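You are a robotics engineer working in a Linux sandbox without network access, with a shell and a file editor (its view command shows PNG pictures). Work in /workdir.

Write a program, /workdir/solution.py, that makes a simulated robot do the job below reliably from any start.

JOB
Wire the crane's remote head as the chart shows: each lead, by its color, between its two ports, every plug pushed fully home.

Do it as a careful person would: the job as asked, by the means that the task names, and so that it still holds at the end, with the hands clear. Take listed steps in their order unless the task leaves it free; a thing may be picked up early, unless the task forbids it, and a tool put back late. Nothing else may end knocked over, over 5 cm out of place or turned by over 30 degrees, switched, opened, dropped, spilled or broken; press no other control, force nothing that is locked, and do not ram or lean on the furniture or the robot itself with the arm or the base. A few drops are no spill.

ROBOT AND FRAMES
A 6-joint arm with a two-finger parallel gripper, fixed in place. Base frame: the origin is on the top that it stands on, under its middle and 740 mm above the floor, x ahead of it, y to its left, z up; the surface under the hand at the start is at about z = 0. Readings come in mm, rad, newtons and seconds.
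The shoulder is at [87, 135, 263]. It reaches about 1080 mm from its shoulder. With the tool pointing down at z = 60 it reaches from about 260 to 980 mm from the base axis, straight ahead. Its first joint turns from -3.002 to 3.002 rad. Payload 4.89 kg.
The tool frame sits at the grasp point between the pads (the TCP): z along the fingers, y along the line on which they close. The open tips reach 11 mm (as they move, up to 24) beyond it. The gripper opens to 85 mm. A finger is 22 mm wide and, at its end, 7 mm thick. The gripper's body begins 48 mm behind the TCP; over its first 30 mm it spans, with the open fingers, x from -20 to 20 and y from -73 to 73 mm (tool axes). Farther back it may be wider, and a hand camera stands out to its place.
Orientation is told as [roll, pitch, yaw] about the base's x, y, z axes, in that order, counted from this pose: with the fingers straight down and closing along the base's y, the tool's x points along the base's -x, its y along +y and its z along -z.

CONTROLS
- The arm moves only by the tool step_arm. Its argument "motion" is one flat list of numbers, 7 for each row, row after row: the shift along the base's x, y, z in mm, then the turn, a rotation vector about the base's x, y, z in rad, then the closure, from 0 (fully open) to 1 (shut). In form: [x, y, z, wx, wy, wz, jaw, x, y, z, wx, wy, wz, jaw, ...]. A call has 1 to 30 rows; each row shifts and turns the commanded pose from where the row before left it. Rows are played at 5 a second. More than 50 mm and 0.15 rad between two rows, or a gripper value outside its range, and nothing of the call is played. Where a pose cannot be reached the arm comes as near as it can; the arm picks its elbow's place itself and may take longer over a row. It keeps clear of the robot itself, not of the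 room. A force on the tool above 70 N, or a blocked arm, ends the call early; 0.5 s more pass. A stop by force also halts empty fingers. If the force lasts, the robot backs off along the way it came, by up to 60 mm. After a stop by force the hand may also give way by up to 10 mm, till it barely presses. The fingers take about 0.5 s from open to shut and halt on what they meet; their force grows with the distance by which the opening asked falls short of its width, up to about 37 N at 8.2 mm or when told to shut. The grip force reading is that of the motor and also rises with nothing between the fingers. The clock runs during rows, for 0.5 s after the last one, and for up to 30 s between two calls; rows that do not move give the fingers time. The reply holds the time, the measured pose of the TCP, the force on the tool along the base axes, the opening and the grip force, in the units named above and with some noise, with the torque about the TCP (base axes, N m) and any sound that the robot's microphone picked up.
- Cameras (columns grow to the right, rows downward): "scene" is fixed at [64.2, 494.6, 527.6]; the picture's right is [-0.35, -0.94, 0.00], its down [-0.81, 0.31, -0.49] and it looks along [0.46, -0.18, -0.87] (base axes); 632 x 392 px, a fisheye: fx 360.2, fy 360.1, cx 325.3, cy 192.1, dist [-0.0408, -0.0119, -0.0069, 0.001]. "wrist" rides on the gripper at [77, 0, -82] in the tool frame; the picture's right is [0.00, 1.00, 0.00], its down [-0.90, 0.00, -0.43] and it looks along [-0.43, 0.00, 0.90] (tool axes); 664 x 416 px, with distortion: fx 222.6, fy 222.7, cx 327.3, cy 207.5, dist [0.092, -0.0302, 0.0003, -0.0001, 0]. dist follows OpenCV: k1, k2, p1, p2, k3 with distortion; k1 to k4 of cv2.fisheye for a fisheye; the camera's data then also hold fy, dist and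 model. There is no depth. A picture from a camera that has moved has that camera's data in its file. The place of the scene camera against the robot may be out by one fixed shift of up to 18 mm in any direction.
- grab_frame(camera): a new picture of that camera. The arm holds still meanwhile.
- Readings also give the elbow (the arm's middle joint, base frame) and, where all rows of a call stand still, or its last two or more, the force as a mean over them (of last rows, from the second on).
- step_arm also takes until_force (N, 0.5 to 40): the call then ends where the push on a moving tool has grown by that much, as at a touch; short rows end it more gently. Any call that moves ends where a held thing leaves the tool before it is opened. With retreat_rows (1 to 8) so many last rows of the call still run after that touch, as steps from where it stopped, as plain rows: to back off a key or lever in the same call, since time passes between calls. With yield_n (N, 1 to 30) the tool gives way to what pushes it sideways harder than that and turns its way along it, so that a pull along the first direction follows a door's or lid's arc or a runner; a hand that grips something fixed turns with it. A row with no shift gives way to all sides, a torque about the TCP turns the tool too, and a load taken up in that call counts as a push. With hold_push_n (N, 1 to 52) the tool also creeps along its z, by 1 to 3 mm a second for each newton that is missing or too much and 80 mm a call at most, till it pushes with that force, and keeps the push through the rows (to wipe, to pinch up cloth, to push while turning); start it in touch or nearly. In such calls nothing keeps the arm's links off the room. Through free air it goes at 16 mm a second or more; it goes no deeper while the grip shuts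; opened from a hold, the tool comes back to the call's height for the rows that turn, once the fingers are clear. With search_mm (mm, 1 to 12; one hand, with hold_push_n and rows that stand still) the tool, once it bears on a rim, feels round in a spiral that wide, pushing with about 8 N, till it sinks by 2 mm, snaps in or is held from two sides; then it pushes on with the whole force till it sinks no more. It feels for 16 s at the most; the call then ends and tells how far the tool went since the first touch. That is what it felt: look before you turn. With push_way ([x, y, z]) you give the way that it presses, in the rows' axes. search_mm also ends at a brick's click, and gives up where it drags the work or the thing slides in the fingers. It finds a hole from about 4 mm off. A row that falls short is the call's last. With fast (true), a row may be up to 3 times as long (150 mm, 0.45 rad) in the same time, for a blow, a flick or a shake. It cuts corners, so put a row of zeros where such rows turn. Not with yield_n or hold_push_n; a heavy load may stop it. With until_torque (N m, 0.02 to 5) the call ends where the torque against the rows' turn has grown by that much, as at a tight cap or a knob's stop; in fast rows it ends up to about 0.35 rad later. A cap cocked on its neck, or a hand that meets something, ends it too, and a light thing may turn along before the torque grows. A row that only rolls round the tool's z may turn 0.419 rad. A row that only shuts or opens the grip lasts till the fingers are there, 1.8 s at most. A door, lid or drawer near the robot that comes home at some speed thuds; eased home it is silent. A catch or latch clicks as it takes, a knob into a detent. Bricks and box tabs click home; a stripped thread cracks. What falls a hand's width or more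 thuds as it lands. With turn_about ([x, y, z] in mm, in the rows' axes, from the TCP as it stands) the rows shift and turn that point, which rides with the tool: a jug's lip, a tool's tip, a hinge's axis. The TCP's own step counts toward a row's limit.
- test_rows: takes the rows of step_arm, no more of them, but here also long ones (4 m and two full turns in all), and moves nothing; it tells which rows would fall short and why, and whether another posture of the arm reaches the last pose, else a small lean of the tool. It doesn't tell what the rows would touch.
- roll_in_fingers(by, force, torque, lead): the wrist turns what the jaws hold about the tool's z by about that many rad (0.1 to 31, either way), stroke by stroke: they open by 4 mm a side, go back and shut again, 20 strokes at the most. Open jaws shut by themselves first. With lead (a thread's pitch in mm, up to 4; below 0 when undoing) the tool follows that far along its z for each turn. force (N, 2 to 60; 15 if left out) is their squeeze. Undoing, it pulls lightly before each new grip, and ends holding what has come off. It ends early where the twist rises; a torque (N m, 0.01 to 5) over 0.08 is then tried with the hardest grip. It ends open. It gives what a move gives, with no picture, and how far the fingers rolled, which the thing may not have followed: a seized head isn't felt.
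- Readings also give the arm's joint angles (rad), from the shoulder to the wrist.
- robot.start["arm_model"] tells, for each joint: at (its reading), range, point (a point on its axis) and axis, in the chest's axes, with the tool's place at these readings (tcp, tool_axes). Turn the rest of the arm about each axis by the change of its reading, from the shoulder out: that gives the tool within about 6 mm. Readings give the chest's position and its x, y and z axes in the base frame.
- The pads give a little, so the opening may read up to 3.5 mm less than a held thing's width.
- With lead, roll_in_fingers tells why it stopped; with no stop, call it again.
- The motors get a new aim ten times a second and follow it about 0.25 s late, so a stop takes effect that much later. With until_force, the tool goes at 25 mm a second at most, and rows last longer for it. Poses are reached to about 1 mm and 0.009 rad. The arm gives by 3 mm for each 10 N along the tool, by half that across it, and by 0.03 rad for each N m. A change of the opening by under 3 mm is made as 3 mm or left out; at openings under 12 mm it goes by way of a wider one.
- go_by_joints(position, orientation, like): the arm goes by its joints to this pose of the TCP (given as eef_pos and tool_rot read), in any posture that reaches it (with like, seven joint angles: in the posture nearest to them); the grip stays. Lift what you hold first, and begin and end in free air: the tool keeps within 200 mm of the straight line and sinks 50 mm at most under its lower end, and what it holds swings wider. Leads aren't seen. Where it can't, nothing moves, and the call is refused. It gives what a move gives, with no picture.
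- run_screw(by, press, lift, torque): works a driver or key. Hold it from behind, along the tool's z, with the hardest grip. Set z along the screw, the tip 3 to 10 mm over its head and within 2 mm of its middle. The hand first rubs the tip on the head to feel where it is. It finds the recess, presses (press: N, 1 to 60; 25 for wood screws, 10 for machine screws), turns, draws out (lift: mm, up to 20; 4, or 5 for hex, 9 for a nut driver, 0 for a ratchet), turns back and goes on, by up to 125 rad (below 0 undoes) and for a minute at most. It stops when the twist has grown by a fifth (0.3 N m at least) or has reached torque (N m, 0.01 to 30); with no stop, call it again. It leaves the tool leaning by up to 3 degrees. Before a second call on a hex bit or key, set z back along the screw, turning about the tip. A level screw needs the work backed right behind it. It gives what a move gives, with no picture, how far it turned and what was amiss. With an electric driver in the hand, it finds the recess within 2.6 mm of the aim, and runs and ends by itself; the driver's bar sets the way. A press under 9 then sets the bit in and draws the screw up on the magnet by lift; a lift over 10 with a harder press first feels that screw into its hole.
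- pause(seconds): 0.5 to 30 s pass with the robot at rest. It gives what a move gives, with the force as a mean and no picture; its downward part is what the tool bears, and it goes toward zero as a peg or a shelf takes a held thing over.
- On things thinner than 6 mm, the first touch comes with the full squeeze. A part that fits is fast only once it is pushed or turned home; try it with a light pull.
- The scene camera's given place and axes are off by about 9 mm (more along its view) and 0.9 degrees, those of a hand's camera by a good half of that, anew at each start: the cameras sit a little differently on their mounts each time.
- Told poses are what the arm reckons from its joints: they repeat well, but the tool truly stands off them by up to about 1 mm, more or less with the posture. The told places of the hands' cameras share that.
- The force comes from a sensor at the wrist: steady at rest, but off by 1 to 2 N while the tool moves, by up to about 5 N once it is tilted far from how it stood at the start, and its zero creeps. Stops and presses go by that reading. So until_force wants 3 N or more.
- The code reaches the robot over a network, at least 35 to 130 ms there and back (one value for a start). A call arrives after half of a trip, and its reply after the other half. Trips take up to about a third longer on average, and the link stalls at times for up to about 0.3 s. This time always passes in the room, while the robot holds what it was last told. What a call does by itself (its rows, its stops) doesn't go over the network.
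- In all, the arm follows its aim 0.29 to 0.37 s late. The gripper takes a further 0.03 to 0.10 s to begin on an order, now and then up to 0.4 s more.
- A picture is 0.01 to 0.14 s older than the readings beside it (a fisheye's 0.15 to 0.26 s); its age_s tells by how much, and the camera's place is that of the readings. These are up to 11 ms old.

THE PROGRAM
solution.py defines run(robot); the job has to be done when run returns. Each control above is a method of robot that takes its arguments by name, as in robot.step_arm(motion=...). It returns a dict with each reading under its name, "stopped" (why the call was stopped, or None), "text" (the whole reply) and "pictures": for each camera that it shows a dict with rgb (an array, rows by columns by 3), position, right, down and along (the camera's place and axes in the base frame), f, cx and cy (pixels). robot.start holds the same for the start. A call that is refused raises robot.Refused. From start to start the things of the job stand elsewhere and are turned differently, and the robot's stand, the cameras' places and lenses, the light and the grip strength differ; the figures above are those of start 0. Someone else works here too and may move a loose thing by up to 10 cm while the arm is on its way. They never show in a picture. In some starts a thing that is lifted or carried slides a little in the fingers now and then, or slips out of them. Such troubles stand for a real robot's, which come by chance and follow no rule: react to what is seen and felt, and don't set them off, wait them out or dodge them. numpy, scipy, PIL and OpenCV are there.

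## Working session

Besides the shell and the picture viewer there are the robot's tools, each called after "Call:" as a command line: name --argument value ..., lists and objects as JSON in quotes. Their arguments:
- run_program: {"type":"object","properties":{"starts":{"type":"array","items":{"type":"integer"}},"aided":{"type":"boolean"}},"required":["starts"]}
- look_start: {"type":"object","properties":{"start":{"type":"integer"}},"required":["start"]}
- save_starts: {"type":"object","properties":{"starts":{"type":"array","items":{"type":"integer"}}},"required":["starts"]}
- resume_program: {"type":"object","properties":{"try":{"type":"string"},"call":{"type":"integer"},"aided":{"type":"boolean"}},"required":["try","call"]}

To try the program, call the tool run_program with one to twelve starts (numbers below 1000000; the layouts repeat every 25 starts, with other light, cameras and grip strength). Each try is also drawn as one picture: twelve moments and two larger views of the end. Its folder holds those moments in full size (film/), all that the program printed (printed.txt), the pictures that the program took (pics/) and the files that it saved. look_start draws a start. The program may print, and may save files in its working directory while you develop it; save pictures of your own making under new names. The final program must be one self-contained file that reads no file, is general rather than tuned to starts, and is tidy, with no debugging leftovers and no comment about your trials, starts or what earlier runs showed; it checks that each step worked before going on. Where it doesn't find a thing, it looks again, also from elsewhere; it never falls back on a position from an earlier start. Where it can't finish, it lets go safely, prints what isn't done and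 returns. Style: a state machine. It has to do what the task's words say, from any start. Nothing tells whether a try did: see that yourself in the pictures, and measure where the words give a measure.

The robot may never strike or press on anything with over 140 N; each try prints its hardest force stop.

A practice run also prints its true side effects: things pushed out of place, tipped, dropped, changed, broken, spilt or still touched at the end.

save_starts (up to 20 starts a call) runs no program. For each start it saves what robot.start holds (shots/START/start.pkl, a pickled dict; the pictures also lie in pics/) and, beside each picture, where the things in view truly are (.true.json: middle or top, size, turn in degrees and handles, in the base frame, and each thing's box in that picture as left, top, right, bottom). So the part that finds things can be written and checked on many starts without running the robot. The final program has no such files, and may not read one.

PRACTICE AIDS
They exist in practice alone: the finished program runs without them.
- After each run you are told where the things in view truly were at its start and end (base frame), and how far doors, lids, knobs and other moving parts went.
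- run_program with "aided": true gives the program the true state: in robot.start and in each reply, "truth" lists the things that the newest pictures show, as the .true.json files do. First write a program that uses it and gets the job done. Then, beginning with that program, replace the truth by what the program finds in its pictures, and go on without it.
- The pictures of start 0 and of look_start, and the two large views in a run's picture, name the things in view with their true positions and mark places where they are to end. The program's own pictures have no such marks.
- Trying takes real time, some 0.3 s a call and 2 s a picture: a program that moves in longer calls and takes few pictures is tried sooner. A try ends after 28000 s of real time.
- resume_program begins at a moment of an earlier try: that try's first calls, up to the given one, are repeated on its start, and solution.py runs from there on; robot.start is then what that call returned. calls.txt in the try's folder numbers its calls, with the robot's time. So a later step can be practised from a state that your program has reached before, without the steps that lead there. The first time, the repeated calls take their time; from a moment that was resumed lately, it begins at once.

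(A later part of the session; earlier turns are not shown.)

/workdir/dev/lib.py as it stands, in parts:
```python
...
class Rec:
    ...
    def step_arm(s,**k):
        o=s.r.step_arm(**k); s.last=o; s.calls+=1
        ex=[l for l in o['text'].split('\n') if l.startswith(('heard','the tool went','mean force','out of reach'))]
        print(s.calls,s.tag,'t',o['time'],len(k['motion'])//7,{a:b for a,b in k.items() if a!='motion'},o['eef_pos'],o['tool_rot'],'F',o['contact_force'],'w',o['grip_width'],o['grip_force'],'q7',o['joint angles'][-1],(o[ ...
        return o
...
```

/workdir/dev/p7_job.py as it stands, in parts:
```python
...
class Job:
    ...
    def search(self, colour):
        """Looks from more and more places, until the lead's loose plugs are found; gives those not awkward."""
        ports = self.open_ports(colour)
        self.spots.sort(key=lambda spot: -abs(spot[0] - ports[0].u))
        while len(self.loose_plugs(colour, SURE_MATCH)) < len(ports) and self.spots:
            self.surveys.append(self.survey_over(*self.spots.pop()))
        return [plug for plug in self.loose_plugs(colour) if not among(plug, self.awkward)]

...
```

```bash
cd /workdir && cat dev/p1*.py dev/p2*.py; cat dev/drive.py tmp/mkres.py tmp/seq.py tmp/lg.py
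```

```text
"""Wires the crane's remote head: four leads, eight plugs, each pushed home in its port.

Lengths are in mm and angles in rad. The rig frame has its origin on the table under the middle
of the controller's front, u along the row of devices toward the battery, v out of the fronts.
"""
from collections import Counter
from dataclasses import dataclass, replace
from enum import Enum, auto
from functools import cache
from itertools import product

import cv2
import numpy as np
from scipy.ndimage import distance_transform_edt
from scipy.optimize import least_squares
from scipy.spatial.transform import Rotation

UP = np.array([0.0, 0.0, 1.0])
TOOL_DOWN = np.diag([-1.0, 1.0, -1.0])
FULL_OPENING = 85.0
SHOULDER = np.array([60.0, 0.0, 263.0])
UPPER_ARM, FOREARM, WRIST_OFFSET = 425.0, 392.0, 134.0
CAMERA_PLACE = np.array([77.0, 0.0, -82.0])
CAMERA_AXES = np.array([[0.0, -0.9026, -0.4305], [1.0, 0.0, 0.0], [0.0, -0.4305, 0.9026]])


def wrap(angle):
    return (angle + np.pi) % (2 * np.pi) - np.pi


def heading(angle):
    return np.array([np.cos(angle), np.sin(angle), 0.0])


def turned(yaw, lean=0.0, roll=0.0):
    """Axes whose x points along yaw, raised by lean, and rolled about itself."""
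    return Rotation.from_euler("ZYX", [yaw, -lean, roll]).as_matrix()


def ramp(value, low, high):
    return np.clip((value - low) / (high - low), 0.0, 1.0)


def finger_reach(opening):
    """How far the fingertips stand beyond the TCP."""
    return np.interp(opening, [0, 20, 40, 60, 75, 85], [24.0, 23.9, 22.6, 19.5, 15.2, 11.0])


# ---------------------------------------------------------------- camera


class View:
    """A wrist picture with the camera's pose, reckoned from the tool and the mount's error."""

    def __init__(self, picture, tcp, opening, mount):
        self.rgb = picture["rgb"]
        self.tcp = np.array(tcp, float)
        self.opening = opening
        self.mount = mount
        told = np.array([picture["right"], picture["down"], picture["along"]]).T
        self.tool = Rotation.from_matrix(told @ CAMERA_AXES.T).as_matrix()
        self.focal = np.array([picture["f"], picture["fy"]])
        self.middle = np.array([picture["cx"], picture["cy"]])
        self.dist = np.array(picture["dist"], float)

    @property
    def place(self):
        return self.tcp + self.tool @ (CAMERA_PLACE + self.mount[:3])

    @property
    def camera_axes(self):
        return CAMERA_AXES @ cv2.Rodrigues(self.mount[3:])[0]

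    def project_tool(self, points):
        """Pixels of points in the tool frame; those outside the lens's field go to (-99, -99)."""
        local = (points - CAMERA_PLACE - self.mount[:3]) @ self.camera_axes
        depth = np.maximum(local[..., 2], 1e-3)
        x, y = local[..., 0] / depth, local[..., 1] / depth
        square = x * x + y * y
        k1, k2, p1, p2, k3 = self.dist
        gain = 1 + square * (k1 + square * (k2 + square * k3))
        pixels = np.stack([x * gain + 2 * p1 * x * y + p2 * (square + 2 * x * x),
                           y * gain + 2 * p2 * x * y + p1 * (square + 2 * y * y)], -1)
        return np.where((square < 3.0)[..., None], pixels * self.focal + self.middle, -99.0)

    def project(self, points):
        return self.project_tool((points - self.tcp) @ self.tool)

    def rays(self, pixels):
        """Directions in the base frame of a grid of pixels."""
        lens = np.array([[self.focal[0], 0, self.middle[0]], [0, self.focal[1], self.middle[1]], [0, 0, 1]])
        flat = cv2.undistortPoints(np.float64(pixels).reshape(-1, 1, 2), lens, self.dist).reshape(pixels.shape)
        return np.concatenate([flat, np.ones_like(flat[..., :1])], -1) @ (self.tool @ self.camera_axes).T

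    def clear(self):
        """1 where the picture shows the room, 0 where the gripper may be in the way."""
        mask = np.ones(self.rgb.shape[:2], np.float32)
        outline = np.array([[-5, -6], [22, -6], [38, 10], [66, 48], [104, 56], [170, 84], [340, 165], [340, 250],
                            [self.opening / 2.5 - 14, 250], [-6, 55]])
        for side in (-1, 1):
            tip = self.project_tool(np.array([11, side * self.opening / 2, finger_reach(self.opening)]))
            cv2.fillPoly(mask, [np.int32(tip + outline * [side, 1])], 0)
        mask[-40:] = 0
        return mask


def sample(image, pixels, border=0.0):
    """The image's values at a row or a grid of pixels, interpolated."""
    grid = np.float32(pixels).reshape(-1, pixels.shape[-2], 2)
    values = cv2.remap(image, grid, None, cv2.INTER_LINEAR, borderValue=(border,) * 3)
    return values.reshape(pixels.shape[:-1] + image.shape[2:])


# ---------------------------------------------------------------- arm


class Arm:
    """Moves the tool by place and (yaw, lean, roll), with the yaw counted without wrapping."""

    def __init__(self, robot):
        self.robot = robot
        self.reading = robot.start
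        self.mount = np.zeros(6)
        self.closure = 1 - self.opening / FULL_OPENING
        self.aim = self.place
        self.aim_axes = self.axes
        self.angles = self.measured_angles()
        self.heard = set()  # a plug snaps as it goes home and pops as it comes out

    @property
    def place(self):
        return np.array(self.reading["eef_pos"], float)

    @property
    def axes(self):
        return Rotation.from_euler("xyz", self.reading["tool_rot"]).as_matrix()

    @property
    def opening(self):
        return self.reading["grip_width"]

    @property
    def force(self):
        return np.array(self.reading["contact_force"], float)

    def measured_angles(self):
        first, *_, last = self.reading["joint angles"]
        yaw, dip, roll = Rotation.from_matrix(self.axes).as_euler("ZYX")
        return np.array([first - last + wrap(yaw - first + last), -dip, roll])

    @staticmethod
    def free_yaw(place):
        """The yaw at which the last joint is in the middle of its range, with the tool at place."""
        x, y, _ = place - SHOULDER
        return np.arctan2(y, x) - np.arcsin(min(1.0, WRIST_OFFSET / np.hypot(x, y)))

    @staticmethod
    def yaw_near(yaw, place):
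        middle = Arm.free_yaw(place)
        return middle + wrap(yaw - middle)

    def motion(self, rows):
        return np.c_[rows, np.full(len(rows), np.clip(self.closure, 0, 1))].ravel().tolist()

    def play(self, rows, **options):
        """Plays rows of shift and turn, and keeps track of the commanded pose; False if they were cut short."""
        rows = np.array(rows, float).reshape(-1, 6)
        self.reading = self.robot.step_arm(motion=self.motion(rows), **options)
        self.heard.update(filter(self.tells, ("snap", "pop")))
        begin = self.aim
        for row in rows:
            self.aim = self.aim + row[:3]
            self.aim_axes = Rotation.from_rotvec(row[3:]).as_matrix() @ self.aim_axes
        stopped = self.reading["stopped"] or "out of reach" * self.tells("out of reach")
        way = self.aim - begin
        if "row's line" in stopped and way.any():
            self.aim = begin + way * np.dot(self.place - begin, way) / np.dot(way, way)
        lag = self.place - self.aim
        twist = Rotation.from_matrix(self.axes @ self.aim_axes.T).as_rotvec()
        share = 0.0
        if way.any() and np.linalg.norm(self.force) < 3:
            share = 0.25 if np.linalg.norm(lag) < 4 else 1.0
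        if stopped and ("row's line" not in stopped or np.linalg.norm(lag) > 3 or rows[:, 3:].any()):
            share = 1.0
        self.aim = self.aim + share * lag
        self.aim_axes = Rotation.from_rotvec(share * twist).as_matrix() @ self.aim_axes
        return not stopped

    def tells(self, words):
        return words in self.reading["text"]

    @staticmethod
    def waypoints(start, goal, step, turn):
        """Poses (place and angles in one row) that lead evenly from start to goal."""
        way = goal - start
        count = int(max(np.linalg.norm(way[:3]) / step, np.abs(way[3:]).sum() / turn)) + 1
        return np.linspace(start, goal, count + 1)[1:]

    def rows_through(self, poses, most_turn):
        rows, at, axes = [], self.aim, self.aim_axes
        for pose in poses:
            spin = Rotation.from_matrix(turned(*pose[3:]) @ axes.T).as_rotvec()
            spin *= min(1.0, most_turn / max(np.linalg.norm(spin), 1e-9))
            rows.append(np.r_[pose[:3] - at, spin])
            at, axes = pose[:3], Rotation.from_rotvec(spin).as_matrix() @ axes
        return rows

    def reaches(self, *poses):
        """Whether the arm could go through these pairs of place and angles."""
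        stops = [np.r_[self.aim, self.angles]] + [np.concatenate(pose) for pose in poses]
        poses = np.concatenate([self.waypoints(start, goal, 400, 0.7) for start, goal in zip(stops, stops[1:])])
        return "fall short" not in self.robot.test_rows(motion=self.motion(self.rows_through(poses, 1.0)))["text"]

    def move(self, place, angles=None, step=40.0, turn=0.13, **options):
        """Goes straight to a pose; False if the move was cut short.

        A long turn that heeds the force is made in parts, since the sensor's zero shifts with it.
        """
        angles = self.angles if angles is None else np.pad(np.float64(angles), (0, 3 - len(angles)))
        poses = self.waypoints(np.r_[self.aim, self.angles], np.r_[place, angles], step, turn)
        count = 6 if "until_force" in options and np.abs(angles - self.angles).sum() > 0.8 else 28
        for done in range(0, len(poses), count):
            if not self.play(self.rows_through(poses[done:done + count], 0.149) + [np.zeros(6)], **options):
                self.angles = self.measured_angles()
                return False
        self.angles = angles
        return True

    def shift(self, offset, **options):
        return self.move(self.aim + offset, **options)

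    def set_opening(self, opening):
        self.closure = 1 - opening / FULL_OPENING
        self.play(np.zeros((2, 6)))

    def look(self):
        picture = self.robot.grab_frame(camera="wrist")["pictures"]["wrist"]
        return View(picture, self.place, self.opening, self.mount)
"""dev driver: runs the Job with logging against the truth"""
from dev.lib import *
import dev.lib as L, time, traceback
D=np.radians
def fmt(x,n=1): return '('+','.join(('%.'+str(n)+'f')%v for v in np.atleast_1d(x))+')'
class DevJob(Job):
    def __init__(s,r):
        super().__init__(r); s.r=r; r.mount=s.arm.mount; s.out=open('log.txt','w'); s.brief=[]; s.hist=[]; s.notes=[]
    def log(s,*a): print(*a,file=s.out,flush=True)
    def near(s,col,pt):
        T=trueplugs(s.r.truth,col)
        return min(T,key=lambda q:np.linalg.norm(q.centre-pt)) if T else None
    def desc(s,p):
        t='%s%s%s h%.0f'%(p.colour[0].upper(),'c' if isinstance(p,Stretch) else '',fmt(s.rig.local(p.centre),0),np.degrees(wrap(p.yaw-s.rig.inward)))
        if isinstance(p,Stretch): return t
        t+=' m%.2f'%p.match+(' p%.0f'%np.degrees(p.pitch) if p.pitch else '')
        q=s.near(p.colour,p.centre)
        if q:
            e=(p.centre-q.centre)@q.axes; dy=np.degrees(wrap(p.yaw-q.yaw))
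            if np.abs(e).max()>2 or abs(dy)>4 or abs(np.degrees(q.pitch-p.pitch))>3: t+=' ERR%s dy%.0f tp%.0f'%(fmt(e,0),dy,np.degrees(q.pitch))
        return t
    def is_seated(s,port,survey):
        e=seated_plug(s.rig,port); f=refine(e,[survey],(3,3,0,.05,0)); ok=super().is_seated(port,survey)
        q=s.near(port.colour,e.centre)
        if not ok or f.match<.65: s.notes.append('seated?%s %s m%.2f%s true%s'%(port.u,ok,f.match,fmt(s.rig.local(f.centre)-s.rig.local(e.centre),0),q and fmt(s.rig.local(q.centre)-s.rig.local(e.centre),0)))
        return ok
    def is_hooked(s,*a):
        o=super().is_hooked(*a)
        if o: s.brief.append('hook')
        return o
    def best_grasp(s,*o):
        g=super().best_grasp(*o)
        if g: s.notes.append('{%sL%.0f%s b%.0f%s op%.0f%s f%.0f c%.0f}'%('F' if not g.kind[1] else '',np.degrees(g.lean),' r%.0f'%np.degrees(g.roll) if g.roll else '',g.back,' hi' if g.lift>2 else '',g.opening,' sw%.0f'%np.degrees(s.swing()) if s.port else '',g.fouling(s.close_ups),clearance(s.rig,g.place,g.angles,g.opening,s.seated)))
        else: s.notes.append('{none of %d}'%len(list(o[0])))
        return g
    def clear_spot(s,a):
        o=super().clear_spot(a); s.notes.append('to'+fmt(s.rig.local(o)[:2],0)+(' TIP' if a[2] else '')); return o
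    def travel(s,place,an,**k):
        c=s.r.calls; o=super().travel(place,an,**k)
        if not o and c==s.r.calls: s.brief.append('REFUSE')
        return o
    def drawn_out(s,a):
        o=super().drawn_out(a); s.notes.append('out'+fmt(s.rig.local(o)[:2],0)); return o
    def way_overhead(s,end,*a):
        o=super().way_overhead(end,*a); s.notes.append('lane%s>%s'%(fmt(s.rig.local(o[1][0])[:2],0),fmt(s.rig.local(end)[:2],0))); return o
    def feels_home(s,port):
        o=super().feels_home(port)
        if not o or s.r.tag not in('PRESS_HOME',): s.brief.append('feel%d:%d'%(port.u,o))
        return o
    def push_home(s,rest):
        a=s.arm; P=a.play; T=[]
        def play(rows,**k):
            o=P(rows,**k); F=(a.force-rest)@turned(s.rig.angle); T.append('%.1f:%.0f%s%s'%(s.gap(),F[1],'(%.0f,%.0f)'%(F[0],F[2]) if max(abs(F[0]),abs(F[2]))>4 else '','S' if 'snap' in a.reading['text'] else '')); return o
        a.play=play; o=super().push_home(rest); a.play=P; s.notes.append(' '.join(T[-1:] if s.snapped else T[-4:]))
        return o
    def press(s,rows,force,**k):
        o=super().press(rows,force,**k); s.notes.append('%s%.1f%s'%('srch' if 'search_mm' in k else 'r',s.gap(),'S'*s.snapped))
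        b='srch' if 'search_mm' in k else 'rock'
        if s.brief[-1:]!=[b]: s.brief.append(b)
        return o
    def carry(s):
        o=super().carry()
        if o.name=='INSERT' and s.r.truth is not None:
            s.arm.look(); q=s.near(s.port.colour,s.arm.place)
            if q:
                e=(q.centre-s.held_centre())@turned(s.rig.inward); dy=np.degrees(wrap(q.yaw-s.rig.inward))
                s.notes.append('%s p%.0f'%(fmt(e),np.degrees(q.pitch))+(' y%.0f'%dy if abs(dy)>2 else ''))
        return o
    def step(s,state):
        s.r.tag=state.name; c0=s.r.calls; n0=len(s.r.meta); t0=time.process_time(); s.notes=[]
        nxt=super().step(state); n=state.name; x=''
        if n=='MEASURE_PORTS':
            x='%s %.2f %s'%(fmt(s.rig.origin),np.degrees(s.rig.angle),fmt(s.arm.mount*[1,1,1,1e3,1e3,1e3])); pickle.dump((s.rig.origin,s.rig.angle,s.arm.mount),open('cal.pkl','wb'))
        if n=='SURVEY': x=' '.join(c[0].upper()+fmt(s.rig.local(p.centre)[:2],0) for c in s.unfinished() for p in s.loose_plugs(c)) if nxt.name=='CHOOSE' else ''
        if n in('INSPECT','FIND_CABLE'): x=s.desc(s.plug)+' >%s%s'%(int(s.port.u) if s.port else 'aside',' HIGH' if s.overhead else '')
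        if n=='GRASP': x='w%.1f'%s.arm.opening
        s.log('[%d|%d] %s -> %s'%(c0,n0,n,nxt.name),x,*s.notes,'cpu%.1f'%(time.process_time()-t0))
        s.hist.append(dict(call=s.r.calls,next=nxt.name,seated=[PORTS.index(p) for p in s.seated])); pickle.dump(s.hist,open('hist.pkl','wb'))
        c=s.plug.colour[0] if s.plug else ''
        tag={('INSPECT','CHOOSE'):'?',('FIND_CABLE','GRASP'):'tug',('FIND_CABLE','SURVEY'):'notug',('GRASP','SURVEY'):'miss',('GRASP','PUT_DOWN'):'bad' if s.port else 'mv',('GRASP','TIP'):'tip',('CARRY','PUT_DOWN'):'slid',('CARRY','PUT_BACK'):'snag' if s.snagged else 'lost',('INSERT','PUT_DOWN'):'noins',('CHECK_ALL','SURVEY'):'POPPED',('RECOVER','SURVEY'):'RECOVER',('MEASURE_PORTS','FIND_DEVICES'):'recal',('FIND_DEVICES','FIND_DEVICES'):'refind'}.get((n,nxt.name))
        if tag: s.brief.append(c+':'+tag)
        if n=='PARK': s.brief.append(c+':park'+('' if nxt.name=='SURVEY' else '!'))
        if n=='CHECK_PORT': s.brief.append(c.upper()+'^'*bool(s.overhead)+('' if s.port in s.seated else '!'))
        return nxt
def drive(robot,resume=None,state='FIND_DEVICES',maxsteps=200,cls=DevJob,seated=''):
    r=Rec(robot); job=cls(r); state=State[state]; t0=time.time()
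    if resume:
        d,call=resume; o,an,m=pickle.load(open('/workdir/runs/'+d+'/cal.pkl','rb')); job.arm.mount[:]=m; job.rig=Rig(o,an); pickle.dump((o,an,m),open('cal.pkl','wb')); r.calls=call
        if os.path.exists('/workdir/runs/'+d+'/hist.pkl'):
            h=[h for h in pickle.load(open('/workdir/runs/'+d+'/hist.pkl','rb')) if h['call']<=call]
            if h: job.seated={PORTS[i] for i in h[-1]['seated']}
    job.seated|={p for p in PORTS if p.colour[0] in seated or str(PORTS.index(p)) in seated}
    try:
        for _ in range(maxsteps):
            if state is State.END: break
            state=job.step(state)
    except Exception: traceback.print_exc(file=sys.stdout)
    mv=open('moves.txt').read()
    print(' '.join(job.brief),'|',len(job.seated),{w:mv.count(w) for w in ('blocked','pop','thud','left the') if w in mv})
    return job
import sys
run,call,seated,steps=sys.argv[1],int(sys.argv[2]),sys.argv[3],int(sys.argv[4]); state=sys.argv[5] if len(sys.argv)>5 else 'SURVEY'
open('/workdir/solution.py','w').write('''import sys; sys.path.insert(0,"/workdir")
from dev.drive import *
def run(robot):
    drive(robot,resume=(%r,%d),state=%r,maxsteps=%d,seated=%r)
'''%(run,call,state,steps,seated))
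"""seq.py RUN : lists the pictures of a clean run by pose; seq.py RUN p i,j : shows them; seq.py RUN t i,j : top mosaics"""
import sys; sys.path.insert(0,'/workdir')
from tmp.rp import *
d='/workdir/runs/'+sys.argv[1]; P=load(d); o,a,m=pickle.load(open(d+'/cal.pkl','rb')); rig=Rig(o,a)
V=[view(p,m) for p in P]
calls=[l.split() for l in open(d+'/calls.txt')]; G=[(int(c[0]),float(c[1])) for c in calls if c[-1]=='grab_frame']
def kind(v):
    u,w,z=rig.local(v.place)
    return 'S' if 240<z<300 else 'P' if 190<z<=240 and w<90 else 'c' if z>150 else 'g'
if len(sys.argv)==2:
    s='';last=''
    for i,v in enumerate(V[16:],16):
        k=kind(v); u,w,z=rig.local(v.place); t=rig.local(v.tcp)
        if k!=last: s+=('\n' if k=='S' else ' ')+'%s%d'%(k,i)+('[%d]'%G[i][0] if k=='S' else '(%.0f,%.0f)'%tuple(t[:2]))
        else: s+='.'
        last=k
    print(s)
elif sys.argv[2] in 'pm':
    ims=[]
    for i in map(int,sys.argv[3].split(',')):
        ims.append(label(V[i].rgb,i))
        if sys.argv[2]=='m': S=Survey(V[i],rig); ims.append(showmaps({c:S.map(c) for c in COLOURS},S.table))
    sc=0.75 if len(ims)>9 else 1
    grid([cv2.resize(np.uint8(np.clip(i,0,255)),None,fx=sc,fy=sc,interpolation=cv2.INTER_AREA) for i in ims],4 if sc<1 else (2 if len(ims) in(2,4) else 3))
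else:
    ims=[]
    for i0 in map(int,sys.argv[3].split(',')):
        ii=[i0]
        while ii[-1]+1<len(V) and kind(V[ii[-1]+1])=='S' and len(ii)<9: ii.append(ii[-1]+1)
        X=[V[i] for i in ii]; c=1.8
        u,v=np.meshgrid(np.arange(-520,260,c),np.arange(440,-10,-c)); g=rig.point(u,v,4)
        W=[sample(x.clear(),x.project(g))/np.linalg.norm(g-x.place,axis=-1)**2 for x in X]; I=np.array([sample(x.rgb,x.project(g)) for x in X])
        im=np.take_along_axis(I,np.argmax(W,0)[None,...,None],0)[0].copy(); im=np.uint8(255*(im/255.)**1.4)
        ims.append(label(im,i0))
    grid(ims,min(4,len(ims)))
import sys,re,glob
d=glob.glob('/workdir/runs/'+sys.argv[1])[0]; lo=int(sys.argv[2]) if len(sys.argv)>2 else 0; hi=int(sys.argv[3]) if len(sys.argv)>3 else 9999; line=''
for l in open(d+'/log.txt'):
    l=re.sub(r' *cpu[\d.]+','',l.rstrip())
    m=re.match(r'\[(\d+)\|(\d+)\] (\w+) -> (\w+) ?(.*)',l)
    if not m: continue
    c=int(m.group(1)); s,n,x=m.group(3,4,5); x=x.strip()
    if not lo<=c<=hi or s in('CHOOSE','FIND_DEVICES','MEASURE_PORTS'): continue
    if s=='SURVEY': print(line); line='[%s|%s]'%m.group(1,2)+(' '+x+' ::' if len(sys.argv)>4 else '')
    elif s in('INSPECT','FIND_CABLE'): line+=' #%s '%m.group(2)+x
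    elif s=='GRASP': line+=' G'+x+('' if n!='SURVEY' else ' MISS')
    elif s=='CARRY': line+=' C'+x+('' if n=='INSERT' else ' STOP')
    elif s=='INSERT': line+=' I '+x
    elif s=='CHECK_PORT': line+=' ok '+x
    else: line+=' '+s+' '+x
print(line)
```

```bash
cd /workdir && pkill -f "free -m" ; ps -eo pid,ppid,cmd | grep -v grep | grep -B1 -A1 "sleep 10" ; python tmp/seq.py 051_start343; sed -n 380,500p runs/051_start343/calls.txt | tr '\n' ';' | cut -c1-3000; python tmp/lg.py 052_start335
```

```text
27273     2 [kworker/0:2]
27376 26178 sleep 10
27381   445 bash /dev/fd/3

S16[35].. c19(166,130). P21(201,25) c22(109,54). P24(95,78)
S25[75].. P28(63,25) c29(-5,99). g31(101,95) P32(-11,79)
S33[114].. c36(-199,200)... g40(-135,138)
S41[146].. c44(-295,236) P45(-305,34) c46(-347,31). g48(-363,101) P49(-320,78)
S50[186].. c53(-87,243).. g56(-182,185) P57(-204,78)
S58[226].. c61(102,279).... P66(-70,79)
S67[267].. c70(136,293)... P74(-85,78)
S75[307].. c78(-158,353)..... g84(-120,245) P85(-145,76)
S86[352].. c89(-10,350).. g92(-90,281) P93(-129,79).......
S101[483]........ c110(-213,33)..
S113[534]........ c122(-213,73)..
S125[583]........ c134(-213,133)..
S137[633]........ c146(-213,34)..
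S149[684]........ c158(-213,72)..
S161[733]........ c170(-213,133)..
S173[782]........ c182(-213,34)..
S185[833]........ c194(-214,73)..
S197[882]........ c206(-213,132).. P209(95,78)......
S216[945]........ c225(-213,34).. P228(95,80)......
S235[1024]........ P244(-193,37). c246(-257,23).
S248[1083].. c251(-279,237).... P256(-204,78)
S257[1122]... c261(-229,253)... P265(-320,77).......
380 568.2 s step_arm;381 569.5 s step_arm;382 570.8 s step_arm;383 572.1 s step_arm;384 573.4 s step_arm;385 574.5 s step_arm;386 575.7 s step_arm;387 577.2 s step_arm;388 583.5 s step_arm;389 583.6 s grab_frame;390 589.9 s step_arm;391 592.9 s step_arm;392 594.3 s step_arm;393 595.6 s step_arm;394 596.9 s step_arm;395 598.2 s step_arm;396 599.3 s step_arm;397 601.0 s step_arm;398 602.4 s step_arm;399 603.9 s step_arm;400 606.8 s step_arm;401 608.1 s step_arm;402 609.4 s step_arm;403 610.6 s step_arm;404 611.9 s step_arm;405 613.0 s step_arm;406 614.3 s step_arm;407 615.8 s step_arm;408 617.1 s step_arm;409 619.9 s step_arm;410 621.2 s step_arm;411 622.5 s step_arm;412 623.8 s step_arm;413 625.1 s step_arm;414 626.2 s step_arm;415 627.9 s step_arm;416 629.4 s step_arm;417 630.7 s step_arm;418 633.5 s step_arm;419 634.8 s step_arm;420 636.1 s step_arm;421 637.4 s step_arm;422 638.7 s step_arm;423 639.8 s step_arm;424 641.0 s step_arm;425 642.5 s step_arm;426 644.0 s step_arm;427 646.9 s step_arm;428 648.1 s step_arm;429 649.4 s step_arm;430 650.7 s step_arm;431 652.0 s step_arm;432 653.1 s step_arm;433 654.4 s step_arm;434 655.9 s step_arm;435 657.1 s step_arm;436 660.0 s step_arm;437 661.3 s step_arm;438 662.6 s step_arm;439 663.9 s step_arm;440 665.0 s step_arm;441 666.3 s step_arm;442 667.8 s step_arm;443 669.0 s step_arm;444 671.9 s step_arm;445 673.2 s step_arm;446 674.5 s step_arm;447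 675.8 s step_arm;448 677.1 s step_arm;449 678.4 s step_arm;450 679.7 s step_arm;451 680.7 s step_arm;452 682.0 s step_arm;453 683.5 s step_arm;454 685.0 s step_arm;455 687.9 s step_arm;456 689.1 s step_arm;457 690.4 s step_arm;458 691.8 s step_arm;459 693.0 s step_arm;460 694.3 s step_arm;461 695.6 s step_arm;462 696.9 s step_arm;463 698.2 s step_arm;464 699.5 s step_arm;465 700.5 s step_arm;466 701.8 s step_arm;467 703.5 s step_arm;468 709.8 s step_arm;469 709.9 s grab_frame;470 711.4 s step_arm;471 711.5 s grab_frame;472 712.8 s step_arm;473 712.9 s grab_frame;474 714.2 s step_arm;475 714.3 s grab_frame;476 715.6 s step_arm;477 715.7 s grab_frame;478 717.1 s step_arm;479 717.2 s grab_frame;480 718.7 s step_arm;481 718.8 s grab_frame;482 720.5 s step_arm;483 720.6 s grab_frame;484 722.5 s step_arm;485 722.6 s grab_frame;486 724.5 s step_arm;487 724.6 s grab_frame;488 728.7 s step_arm;489 728.8 s grab_frame;490 731.2 s step_arm;491 731.3 s grab_frame;492 734.8 s step_arm;493 734.9 s grab_frame;494 738.1 s step_arm;495 738.2 s grab_frame;496 741.7 s step_arm;497 741.8 s grab_frame;498 744.7 s step_arm;499 744.8 s grab_frame;500 752.3 s step_arm;

[274|0] #4 G(-65,53,7) h-117 m0.84 p-4 ERR(-4,1,1) dy1 tp0 >0 {FL0 r-13 b1 op30 sw117 f57 c9} Gw15.8 C STOP PUT_DOWN to(-102,117) TIP
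[307|8] #13 G(-103,108,7) h-27 m0.88 ERR(3,1,0) dy1 tp0 >0 {L0 b4 op30 sw27 f0 c25} Gw15.2 C(-3.1,0.6,-0.2) p1 I -2.2:11(4,-2)S ok 
[350|19]
```

```bash
cd /workdir && kill 26178; python tmp/mkres.py 051_start343 389 rwgb 1 PRESS_HOME; cat dev/lib.py | head -80
```

```text
import glob,os,pickle,sys
for _f in sorted(glob.glob('/workdir/dev/p[0-9]*.py')):
    exec(compile(open(_f).read(),_f,'exec'))
def oldviews(d):
    out=[]
    for f in sorted(glob.glob(f'{d}/e*.pkl'),key=lambda f:int(f.split('/e')[-1][:-4])):
        o=pickle.load(open(f,'rb'))
        if 'wrist' in o['pictures']:
            v=View(o['pictures']['wrist'],o['reading']['eef_pos'],o['reading']['grip_width'],np.zeros(6)); v.truth=o.get('truth'); out.append(v)
    return out
def grid(ims,cols,name='/workdir/tmp/g.png'):
    ims=[np.uint8(np.clip(i if i.ndim==3 else np.dstack([i]*3),0,255)) for i in ims]
    h=max(i.shape[0] for i in ims); w=max(i.shape[1] for i in ims)
    ims=[np.pad(i,((0,h-i.shape[0]),(0,w-i.shape[1]),(0,0))) for i in ims]
    while len(ims)%cols: ims.append(ims[0]*0)
    cv2.imwrite(name,np.vstack([np.hstack(ims[i:i+cols]) for i in range(0,len(ims),cols)])[:,:,::-1])
def label(im,t,y=14):
    im=np.ascontiguousarray(np.uint8(np.clip(im if im.ndim==3 else np.dstack([im]*3),0,255))); cv2.putText(im,str(t),(3,y),0,0.45,(255,0,255),1); return im
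class Rec:
    """dev wrapper: logs each picture's readings and truth"""
    def __init__(s,robot):
        s.r=robot; s.start=robot.start; s.Refused=robot.Refused; s.last=robot.start; s.meta=[]; s.tag=''; s.truth=robot.start.get('truth'); s.calls=0; s.mount=np.zeros(6); s.log=open('moves.txt','w')
    def step_arm(s,**k):
        o=s.r.step_arm(**k); s.last=o; s.calls+=1
        ex=[l for l in o['text'].split('\n') if l.startswith(('heard','the tool went','mean force','out of reach'))]
        print(s.calls,s.tag,'t',o['time'],len(k['motion'])//7,{a:b for a,b in k.items() if a!='motion'},o['eef_pos'],o['tool_rot'],'F',o['contact_force'],'w',o['grip_width'],o['grip_force'],'q7',o['joint angles'][-1],(o['stopped'] or '')[:90],ex,file=s.log,flush=True)
        return o
    def __getattr__(s,n):
        f=getattr(s.r,n)
        def g(**k):
            s.calls+=1; o=f(**k); print(s.calls,n,o['text'][:150].replace('\n',' '),file=s.log,flush=True); return o
        return g
    def grab_frame(s,camera):
        o=s.r.grab_frame(camera=camera); s.calls+=1
        s.truth=o.get('truth')
        if camera=='wrist':
            s.meta.append(dict(tag=s.tag,tcp=s.last['eef_pos'],opening=s.last['grip_width'],truth=s.truth,call=s.calls,mount=np.array(s.mount)))
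            pickle.dump(s.meta,open('meta.pkl','wb'))
            print(s.calls,'PIC',len(s.meta)-1,s.tag,file=s.log,flush=True)
        return o
import json
def rundirs(pat):
    return sorted(glob.glob('/workdir/runs/'+pat),key=lambda d:(int(d.split('/')[-1].split('_')[0]),int(''.join(c for c in d.split('start')[-1].split('_')[0] if c.isdigit()))))
def views(d,tag=None,mount=None,idx=None):
    meta=pickle.load(open(d+'/meta.pkl','rb')); fs=sorted(glob.glob(d+'/pics/*_wrist.png'),key=lambda f:int(f.split('/')[-1].split('_')[0]))[-len(meta):]
    out=[]
    for i,(m,f) in enumerate(zip(meta,fs)):
        if tag is not None and not m['tag'].startswith(tag): continue
        if idx is not None and i not in idx: continue
        p=json.load(open(f[:-4]+'.json')); p['rgb']=cv2.imread(f)[:,:,::-1].copy()
        v=View(p,m['tcp'],m['opening'],m.get('mount',np.zeros(6)) if mount is None else mount); v.truth=m['truth']; v.tag=m['tag']; v.file=f; v.told=np.array(p['position']); v.i=i; out.append(v)
    return out
def showmaps(maps,table=None):
    im=np.zeros(maps['red'].shape+(3,))
    for c,k in (('red',(255,0,0)),('green',(0,220,0)),('blue',(40,70,255)),('white',(255,255,255))): im+=maps[c][...,None]*k
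    if table is not None: im=im*(0.35+0.65*table[...,None])+(1-table[...,None])*[40,0,40]
    return im
def dataset():
    C=pickle.load(open('/workdir/tmp/cal.pkl','rb'))
    return [(d,Rig(o,a),m) for d,(o,a,m) in C.items() if not d.endswith('23')]
def trueplugs(truth,colour=None):
    out=[]
    for t in truth or []:
        if t['name'].endswith('plug') and (colour is None or t['name'].startswith(colour)):
            c=t['name'].split()[0]; y=np.radians(t['yaw']+90); p=np.radians(t['tilt']-90)
            out.append(Plug(c,np.array(t['centre'])-turned(y,p)[:,0]*NOSES[c][0]/2,y,p))
    return out
def drawplug(im,view,p,col=(255,0,255),k=1,off=(0,0)):
    for part in p.outlines():
        cv2.polylines(im,[np.int32(cv2.convexHull(np.float32((view.project(part)-off+.5)*k-.5))*16)],True,col,1,cv2.LINE_AA,4)
```

Call:
resume_program --try "051_start343" --call 389 --aided true

```text
start 343: the program ran to its end; ended at 703 s after 78 calls; force stops 0; side effects: none; picture: runs/053_start343/film.png
truly, at the start (base frame, mm): red lead middle [787.0, -411.0, 3.0]; red plug middle [708.0, -327.0, 7.0], turned 56.0 degrees; red plug middle [679.0, -370.0, 7.0], turned 56.0 degrees; green lead middle [846.0, -283.0, 3.0]; green plug middle [784.0, -167.0, 7.0], turned 39.0 degrees; green plug middle [744.0, -200.0, 7.0], turned 39.0 degrees; blue lead middle [668.0, 53.0, 3.0]; blue plug middle [722.0, -67.0, 7.0], turned -167.0 degrees; blue plug middle [672.0, -79.0, 7.0], turned -167.0 degrees; white lead middle [508.0, -57.0, 3.0]; white plug middle [616.0, -96.0, 7.0], turned -123.0 degrees; white plug middle [588.0, -140.0, 7.0], turned -123.0 degrees; wiring chart middle [312.0, -414.0, 183.0], turned 135.0 degrees
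truly, at the end (base frame, mm): red lead middle [745.0, -321.0, 21.0]; red plug middle [630.0, -360.0, 40.0], turned 135.0 degrees; red plug middle [705.0, -434.0, 39.0], turned 135.0 degrees; green lead middle [620.0, -179.0, 20.0]; green plug middle [477.0, -209.0, 40.0], turned 135.0 degrees; green plug middle [587.0, -319.0, 40.0], turned 135.0 degrees; blue lead middle [575.0, -134.0, 21.0]; blue plug middle [544.0, -276.0, 40.0], turned 135.0 degrees; blue plug middle [434.0, -166.0, 40.0], turned 135.0 degrees; white lead middle [429.0, -6.0, 22.0]; white plug middle [394.0, -123.0, 40.0], turned 135.0 degrees; white plug middle [312.0, -42.0, 40.0], turned 135.0 degrees; wiring chart middle [312.0, -414.0, 183.0], turned 135.0 degrees
feel-390:0 | 7 {}
```

```bash
cd /workdir && tail -24 runs/053_start343/moves.txt | cut -c1-260
```

```text
444 PRESS_HOME t 671.1 8 {'until_force': 5} [421.7, -96.4, 58.2] [0.002, -0.004, -2.363] F [-0.8, -0.9, 0.2] w 34.7 0.0 q7 1.738  []
445 PRESS_HOME t 672.4 2 {} [421.7, -96.4, 58.2] [0.002, -0.003, -2.354] F [-0.9, -0.7, 0.4] w 12.9 0.0 q7 1.73  ['mean force: [-0.87, -0.86, 0.4]']
446 PRESS_HOME t 673.7 3 {} [419.3, -98.2, 58.2] [0.002, -0.003, -2.354] F [-0.8, -0.7, 0.2] w 12.9 0.1 q7 1.721  ['mean force: [-0.85, -0.75, 0.35]']
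447 PRESS_HOME t 675.0 3 {} [418.3, -100.1, 58.1] [0.002, -0.003, -2.354] F [-0.6, -0.5, -0.1] w 12.9 0.2 q7 1.716  ['mean force: [-0.83, -0.57, 0.39]']
448 PRESS_HOME t 676.3 3 {} [416.9, -100.8, 58.2] [0.002, 0.0, -2.354] F [2.8, 2.5, 0.8] w 12.9 0.4 q7 1.709  ['mean force: [2.47, 1.86, 0.78]']
449 PRESS_HOME t 677.6 3 {} [416.8, -101.1, 58.5] [0.002, 0.007, -2.354] F [7.3, 7.7, 1.1] w 12.9 0.3 q7 1.703  ['mean force: [7.15, 7.33, 0.88]']
450 PRESS_HOME t 678.9 3 {} [416.6, -101.0, 58.7] [0.004, 0.014, -2.353] F [14.2, 12.0, 0.0] w 12.9 0.6 q7 1.696  ['mean force: [14.05, 11.82, -0.05]']
451 PRESS_HOME t 680.0 2 {} [417.0, -100.7, 58.6] [0.002, 0.003, -2.361] F [0.0, -0.4, 0.4] w 12.9 0.1 q7 1.714  []
452 PRESS_HOME t 681.2 2 {} [417.0, -100.6, 58.5] [0.002, 0.002, -2.361] F [-0.6, -0.4, 0.4] w 26.9 0.0 q7 1.714  ['mean force: [-0.46, -0.47, 0.27]']
453 PRESS_HOME t 682.7 4 {} [416.7, -100.5, 110.2] [0.003, 0.002, -2.361] F [-0.8, -0.7, -0.3] w 26.9 0.1 q7 1.714  []
454 PRESS_HOME t 684.2 4 {} [340.2, -15.1, 108.5] [0.003, 0.003, -2.361] F [-0.5, -1.1, 0.3] w 34.7 0.1 q7 1.808  []
455 PRESS_HOME t 687.2 8 {'until_force': 5} [340.1, -14.9, 58.0] [-0.004, -0.004, -2.353] F [-0.1, -0.9, 0.8] w 34.7 0.0 q7 1.803  []
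456 PRESS_HOME t 688.4 2 {} [340.1, -14.9, 58.0] [-0.004, -0.004, -2.353] F [-0.5, -1.1, 0.9] w 12.9 0.0 q7 1.803  ['mean force: [-0.49, -0.87, 0.7]']
457 PRESS_HOME t 689.7 3 {} [337.9, -16.8, 57.8] [-0.004, -0.004, -2.353] F [-0.6, -0.2, 0.7] w 12.9 0.0 q7 1.792  ['mean force: [-0.57, -0.48, 0.82]']
458 PRESS_HOME t 691.0 3 {} [336.6, -17.9, 58.1] [-0.004, -0.004, -2.353] F [-0.7, -0.3, 0.8] w 12.9 0.0 q7 1.785  ['mean force: [-0.81, -0.31, 0.74]']
459 PRESS_HOME t 692.3 3 {} [335.5, -19.1, 58.0] [-0.004, -0.004, -2.353] F [-0.9, -0.5, 0.4] w 12.9 0.0 q7 1.778  ['mean force: [-0.93, -0.43, 0.31]']
460 PRESS_HOME t 693.6 3 {} [335.5, -19.1, 58.0] [-0.004, -0.004, -2.353] F [-1.2, -0.3, 0.3] w 12.9 0.1 q7 1.778  ['mean force: [-0.96, -0.42, 0.24]']
461 PRESS_HOME t 694.9 3 {} [335.5, -19.1, 58.0] [-0.004, -0.004, -2.353] F [-0.9, -0.3, 0.3] w 12.9 0.0 q7 1.778  ['mean force: [-0.97, -0.41, 0.25]']
462 PRESS_HOME t 696.1 3 {} [335.5, -19.1, 58.0] [-0.004, -0.004, -2.353] F [-0.9, -0.4, 0.0] w 12.9 0.0 q7 1.778  ['mean force: [-0.95, -0.44, 0.21]']
463 PRESS_HOME t 697.5 3 {} [335.5, -19.1, 58.0] [-0.004, -0.004, -2.353] F [-0.9, -0.5, 0.3] w 12.9 0.0 q7 1.778  ['mean force: [-0.97, -0.46, 0.22]']
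464 PRESS_HOME t 698.7 3 {} [335.5, -19.1, 58.0] [-0.004, -0.004, -2.353] F [-1.1, -0.6, 0.2] w 12.9 0.0 q7 1.778  ['mean force: [-0.98, -0.49, 0.21]']
465 PRESS_HOME t 699.8 2 {} [335.5, -19.1, 58.0] [-0.004, -0.004, -2.353] F [-0.9, -0.4, 0.3] w 12.9 0.0 q7 1.778  []
466 PRESS_HOME t 701.1 2 {} [335.5, -19.1, 58.0] [-0.004, -0.004, -2.353] F [-1.1, -0.4, 0.4] w 26.9 0.0 q7 1.778  ['mean force: [-0.98, -0.5, 0.27]']
467 PRESS_HOME t 702.6 4 {} [335.4, -19.0, 109.7] [-0.004, -0.004, -2.353] F [-0.6, -0.7, 0.1] w 26.9 0.1 q7 1.778  []
```

```bash
cd /workdir && cat > solution.py <<'E'
import numpy as np
def run(robot):
    d=np.array([-1,-1,0])/2**.5
    for k in range(3):
        o=robot.step_arm(motion=[*(2.5*d),0,0,0,.85]+[0,0,0,0,0,0,.85]*2)
        print(o['text'])
    print(robot.test_rows(motion=[*(2.5*d),0,0,0,.85]*6)['text'])
    o=robot.step_arm(motion=[*(4*d),0,0,0,.85]+[0,0,0,0,0,0,.85]*2); print(o['text'])
    o=robot.step_arm(motion=[0,0,0,0,0,0,.85]*2); print(o['text'])
E
grep -n "" runs/053_start343/calls.txt | sed -n '455,462p'
```

```text
455:455 687.2 s step_arm
456:456 688.4 s step_arm
457:457 689.7 s step_arm
458:458 691.0 s step_arm
459:459 692.3 s step_arm
460:460 693.6 s step_arm
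461:461 694.9 s step_arm
462:462 696.1 s step_arm
```

Call:
resume_program --try "053_start343" --call 458

```text
start 343: the program ran to its end; ended at 697 s after 6 calls; force stops 0; side effects: none; picture: runs/054_start343/film.png
truly, at the start (base frame, mm): red lead middle [787.0, -411.0, 3.0]; red plug middle [708.0, -327.0, 7.0], turned 56.0 degrees; red plug middle [679.0, -370.0, 7.0], turned 56.0 degrees; green lead middle [846.0, -283.0, 3.0]; green plug middle [784.0, -167.0, 7.0], turned 39.0 degrees; green plug middle [744.0, -200.0, 7.0], turned 39.0 degrees; blue lead middle [668.0, 53.0, 3.0]; blue plug middle [722.0, -67.0, 7.0], turned -167.0 degrees; blue plug middle [672.0, -79.0, 7.0], turned -167.0 degrees; white lead middle [508.0, -57.0, 3.0]; white plug middle [616.0, -96.0, 7.0], turned -123.0 degrees; white plug middle [588.0, -140.0, 7.0], turned -123.0 degrees; wiring chart middle [312.0, -414.0, 183.0], turned 135.0 degrees
truly, at the end (base frame, mm): red lead middle [745.0, -321.0, 21.0]; red plug middle [630.0, -360.0, 40.0], turned 135.0 degrees; red plug middle [705.0, -434.0, 39.0], turned 135.0 degrees; green lead middle [620.0, -179.0, 20.0]; green plug middle [477.0, -209.0, 40.0], turned 135.0 degrees; green plug middle [587.0, -319.0, 40.0], turned 135.0 degrees; blue lead middle [575.0, -134.0, 21.0]; blue plug middle [544.0, -276.0, 40.0], turned 135.0 degrees; blue plug middle [434.0, -166.0, 40.0], turned 135.0 degrees; white lead middle [429.0, -6.0, 22.0]; white plug middle [394.0, -123.0, 40.0], turned 135.0 degrees; white plug middle [312.0, -42.0, 40.0], turned 135.0 degrees; wiring chart middle [312.0, -414.0, 183.0], turned 135.0 degrees
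time: 692.3
eef_pos: [335.5, -19.2, 58.0]
tool_rot: [-0.003, -0.003, -2.353]
contact_force: [-1.0, -0.5, 0.3]
mean force: [-0.92, -0.44, 0.31]
moment: [0.05, -0.17, 0.02]
grip_width: 12.9
grip_force: 0.1
joint angles: [-0.574, 0.143, 0.0, 2.787, 2.927, 1.573, 1.778]
elbow: [115.0, -27.1, 684.0]
joints allow a turn about the tool's z of: [0.0, -4.712]
chest position: [-0.1, -0.0, 263.1]
chest axes: [[1.0, 0.0, 0.0], [0.0, 1.0, 0.0], [0.0, 0.0, 1.0]]
time: 693.6
eef_pos: [335.5, -19.2, 58.0]
tool_rot: [-0.003, -0.003, -2.353]
contact_force: [-1.1, -0.1, 0.2]
mean force: [-0.96, -0.42, 0.24]
moment: [0.0, -0.18, 0.01]
grip_width: 12.9
grip_force: 0.0
joint angles: [-0.574, 0.143, 0.0, 2.787, 2.925, 1.573, 1.778]
elbow: [115.0, -27.1, 684.0]
joints allow a turn about the tool's z of: [0.0, -4.712]
chest position: [-0.1, -0.0, 263.1]
chest axes: [[1.0, 0.0, 0.0], [0.0, 1.0, 0.0], [0.0, 0.0, 1.0]]
time: 694.9
eef_pos: [335.5, -19.2, 58.0]
tool_rot: [-0.003, -0.003, -2.353]
contact_force: [-1.0, -0.3, 0.0]
mean force: [-0.97, -0.41, 0.25]
moment: [0.03, -0.18, 0.01]
grip_width: 12.9
grip_force: 0.1
joint angles: [-0.574, 0.143, 0.0, 2.787, 2.925, 1.573, 1.778]
elbow: [115.0, -27.1, 684.0]
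joints allow a turn about the tool's z of: [0.0, -4.712]
chest position: [-0.1, -0.0, 263.1]
chest axes: [[1.0, 0.0, 0.0], [0.0, 1.0, 0.0], [0.0, 0.0, 1.0]]
every row is in reach
time: 695.8
eef_pos: [335.5, -19.2, 58.0]
tool_rot: [-0.003, -0.003, -2.353]
contact_force: [-0.8, -0.5, 0.3]
moment: [0.06, -0.15, 0.01]
grip_width: 12.9
grip_force: 0.0
joint angles: [-0.574, 0.143, 0.0, 2.787, 2.925, 1.573, 1.778]
elbow: [115.0, -27.1, 684.0]
out of reach, approached as far as the arm can: row 1 (row 1: the arm would meet the robot's body; short by 4.0 mm and 0.0 rad)
joints allow a turn about the tool's z of: [0.0, -4.712]
chest position: [-0.1, -0.0, 263.1]
chest axes: [[1.0, 0.0, 0.0], [0.0, 1.0, 0.0], [0.0, 0.0, 1.0]]
time: 696.9
eef_pos: [335.5, -19.2, 58.0]
tool_rot: [-0.003, -0.003, -2.353]
contact_force: [-1.1, -0.3, 0.2]
mean force: [-0.96, -0.46, 0.21]
moment: [0.03, -0.19, 0.01]
grip_width: 12.9
grip_force: 0.2
joint angles: [-0.574, 0.143, 0.0, 2.787, 2.925, 1.573, 1.778]
elbow: [115.0, -27.1, 684.0]
joints allow a turn about the tool's z of: [0.0, -4.712]
chest position: [-0.1, -0.0, 263.1]
chest axes: [[1.0, 0.0, 0.0], [0.0, 1.0, 0.0], [0.0, 0.0, 1.0]]
```

```bash
cd /workdir && cat > tmp/rl.py <<'E'
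import glob,re,collections
R=collections.defaultdict(list)
for d in sorted(glob.glob('runs/0[2-5]*/log.txt')):
    L=open(d).read().split('\n'); cur=None
    for l in L:
        m=re.match(r'\[(\d+)\|(\d+)\] (\w+) -> (\w+) ?(.*)',l)
        if not m: continue
        s,n,x=m.group(3,4,5)
        if s=='INSPECT':
            r=re.search(r' r(-?\d+) ',x); cur=(x[0],abs(int(r.group(1))) if r else 0)
        if s=='INSERT' and cur:
            R[cur].append(('ok' if n=='CHECK_PORT' else 'NO')+('+srch' if 'srch' in x else '')+('+rock' if re.search(r' r-?\d',x) else ''))
for k in sorted(R): print(k,dict(collections.Counter(R[k])))
E
python tmp/rl.py; python tmp/seq.py 051_start335 | head -30;  python tmp/seq.py 051_start342
```

```text
('B', 0) {'ok': 174, 'NO+rock': 2, 'ok+rock': 5, 'ok+srch+rock': 1, 'ok+srch': 1}
('B', 7) {'ok+srch+rock': 1, 'ok+srch': 3, 'ok': 1}
('B', 13) {'ok+srch+rock': 6, 'ok+srch': 1}
('B', 19) {'ok+srch+rock': 1}
('G', 0) {'ok+srch+rock': 2, 'ok': 170, 'NO+rock': 1, 'ok+rock': 3, 'NO+srch+rock': 1, 'ok+srch': 1}
('G', 7) {'ok+srch': 8, 'ok': 5, 'ok+rock': 1, 'ok+srch+rock': 1}
('G', 13) {'ok+srch+rock': 3, 'ok': 1, 'ok+srch': 1}
('R', 0) {'ok': 155, 'ok+srch': 2, 'NO+srch': 1, 'ok+rock': 3, 'ok+srch+rock': 1}
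('R', 7) {'ok': 17, 'NO+srch+rock': 1, 'ok+srch': 1, 'ok+srch+rock': 1, 'NO+srch': 2}
('R', 13) {'ok': 9}
('R', 19) {'ok': 6}
('W', 0) {'ok': 176, 'ok+srch+rock': 3, 'NO+rock': 2, 'ok+rock': 3, 'NO+srch+rock': 1, 'NO': 3, 'ok+srch': 3}
('W', 7) {'ok+srch': 6, 'ok': 6, 'ok+srch+rock': 1, 'NO+srch': 3, 'NO+srch+rock': 4, 'NO+rock': 1, 'ok+rock': 1}
('W', 13) {'NO+srch+rock': 8, 'ok+srch': 2, 'NO+srch': 3, 'ok': 1}
('b', 0) {'ok': 28, 'NO': 4}
('g', 0) {'ok': 29, 'NO': 3}
('r', 0) {'ok': 29}
('w', 0) {'ok': 30, 'NO': 2}

S16[35].. c19(99,121)... P23(64,20) c24(31,86). P26(95,75)
S27[81].. c30(107,117) P31(90,60) c32(58,130).
S34[123].. P37(58,28) c38(-19,96). g40(87,102) P41(-10,75)
S42[162].. c45(-340,259)... g49(-294,171)
S50[191].. c53(-192,189)... P57(-110,50) c58(-149,84) g59(-154,88) P60(-320,76)
S61[235].. c64(-55,170).. g67(-152,127) P68(-205,76)
S69[274].. c72(6,94). P74(-27,30) c75(-70,63) g76(-65,58)
S77[307].. c80(-206,187)... P84(-170,37) c85(-288,42). g87(-201,95)
S88[345].. c91(-189,189)...... g98(-152,110)
S99[379].. c102(-170,175).... P107(-166,38) c108(-110,88) g109(-112,100)
S110[428].. c113(-107,251).......
S121[464].. c124(-102,298).......
S132[501]... c136(-146,241)... P140(-115,36) c141(-217,63)..
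S144[542]... c148(-161,232).......
S156[579].... c161(-169,249)......
S168[613].... c173(-188,226).......
S181[649].... c186(-188,248).......
S194[685].... c199(-177,223).... P204(-142,65) c205(-214,113).
S207[724]... c211(-187,245).......
S219[761]... c223(-184,229).......
S231[798]... c235(-194,246).......
S243[835]... c247(-187,237).......
S255[872]... c259(-61,370)......
S266[907].. c269(-40,378)...... g276(-120,277)
S277[943].. c280(-108,276). P282(-244,38) c283(-179,92) g284(-179,103) P285(-146,74)
S286[986]... c290(-30,295).. g293(5,289) P294(-129,75)......

S16[35].. c19(119,120). P21(110,8) c22(52,65). P24(95,78)
S25[77].. c28(49,171)... P32(-10,78)
S33[115].. c36(-274,259)... g40(-208,216)
S41[144].. c44(-156,266)... g48(-131,146) P49(-320,78)
S50[183]... c54(-136,322)... g58(-294,194)
S59[214].. c62(-89,246).. g65(-177,189) P66(-204,78)
S67[252].. c70(67,249).... P75(-70,78)
S76[294].. c79(18,251)...
S83[330].. P86(-159,31) c87(-257,61). g89(-155,88) P90(-85,79)
S91[370].... c96(-252,367)... g100(-112,290)
S101[403].. c104(-295,297)... g108(-190,184)
S109[432].. c112(-339,339)...... g119(-163,204)
S120[467].. c123(-323,281)... g127(-220,179)
S128[496].. c131(-326,263).... P136(-145,78)
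S137[542].. c140(-222,87).. g143(-296,169)
S144[580]..... c150(-136,169).. g153(-54,113)
S154[610]..... c160(-33,22) P161(-156,34) c162(-92,94).
S164[641]........ c173(-130,158)...
S177[677]..... c183(-154,177).. g186(-86,104)
S187[713].. c190(-180,437).. g193(-214,333) P194(-130,77)........
```

```bash
cd /workdir && python tmp/seq.py 051_start342 t 91,101,109,120,128,137,144,154,164,177,187
```

```text
(no output)
```

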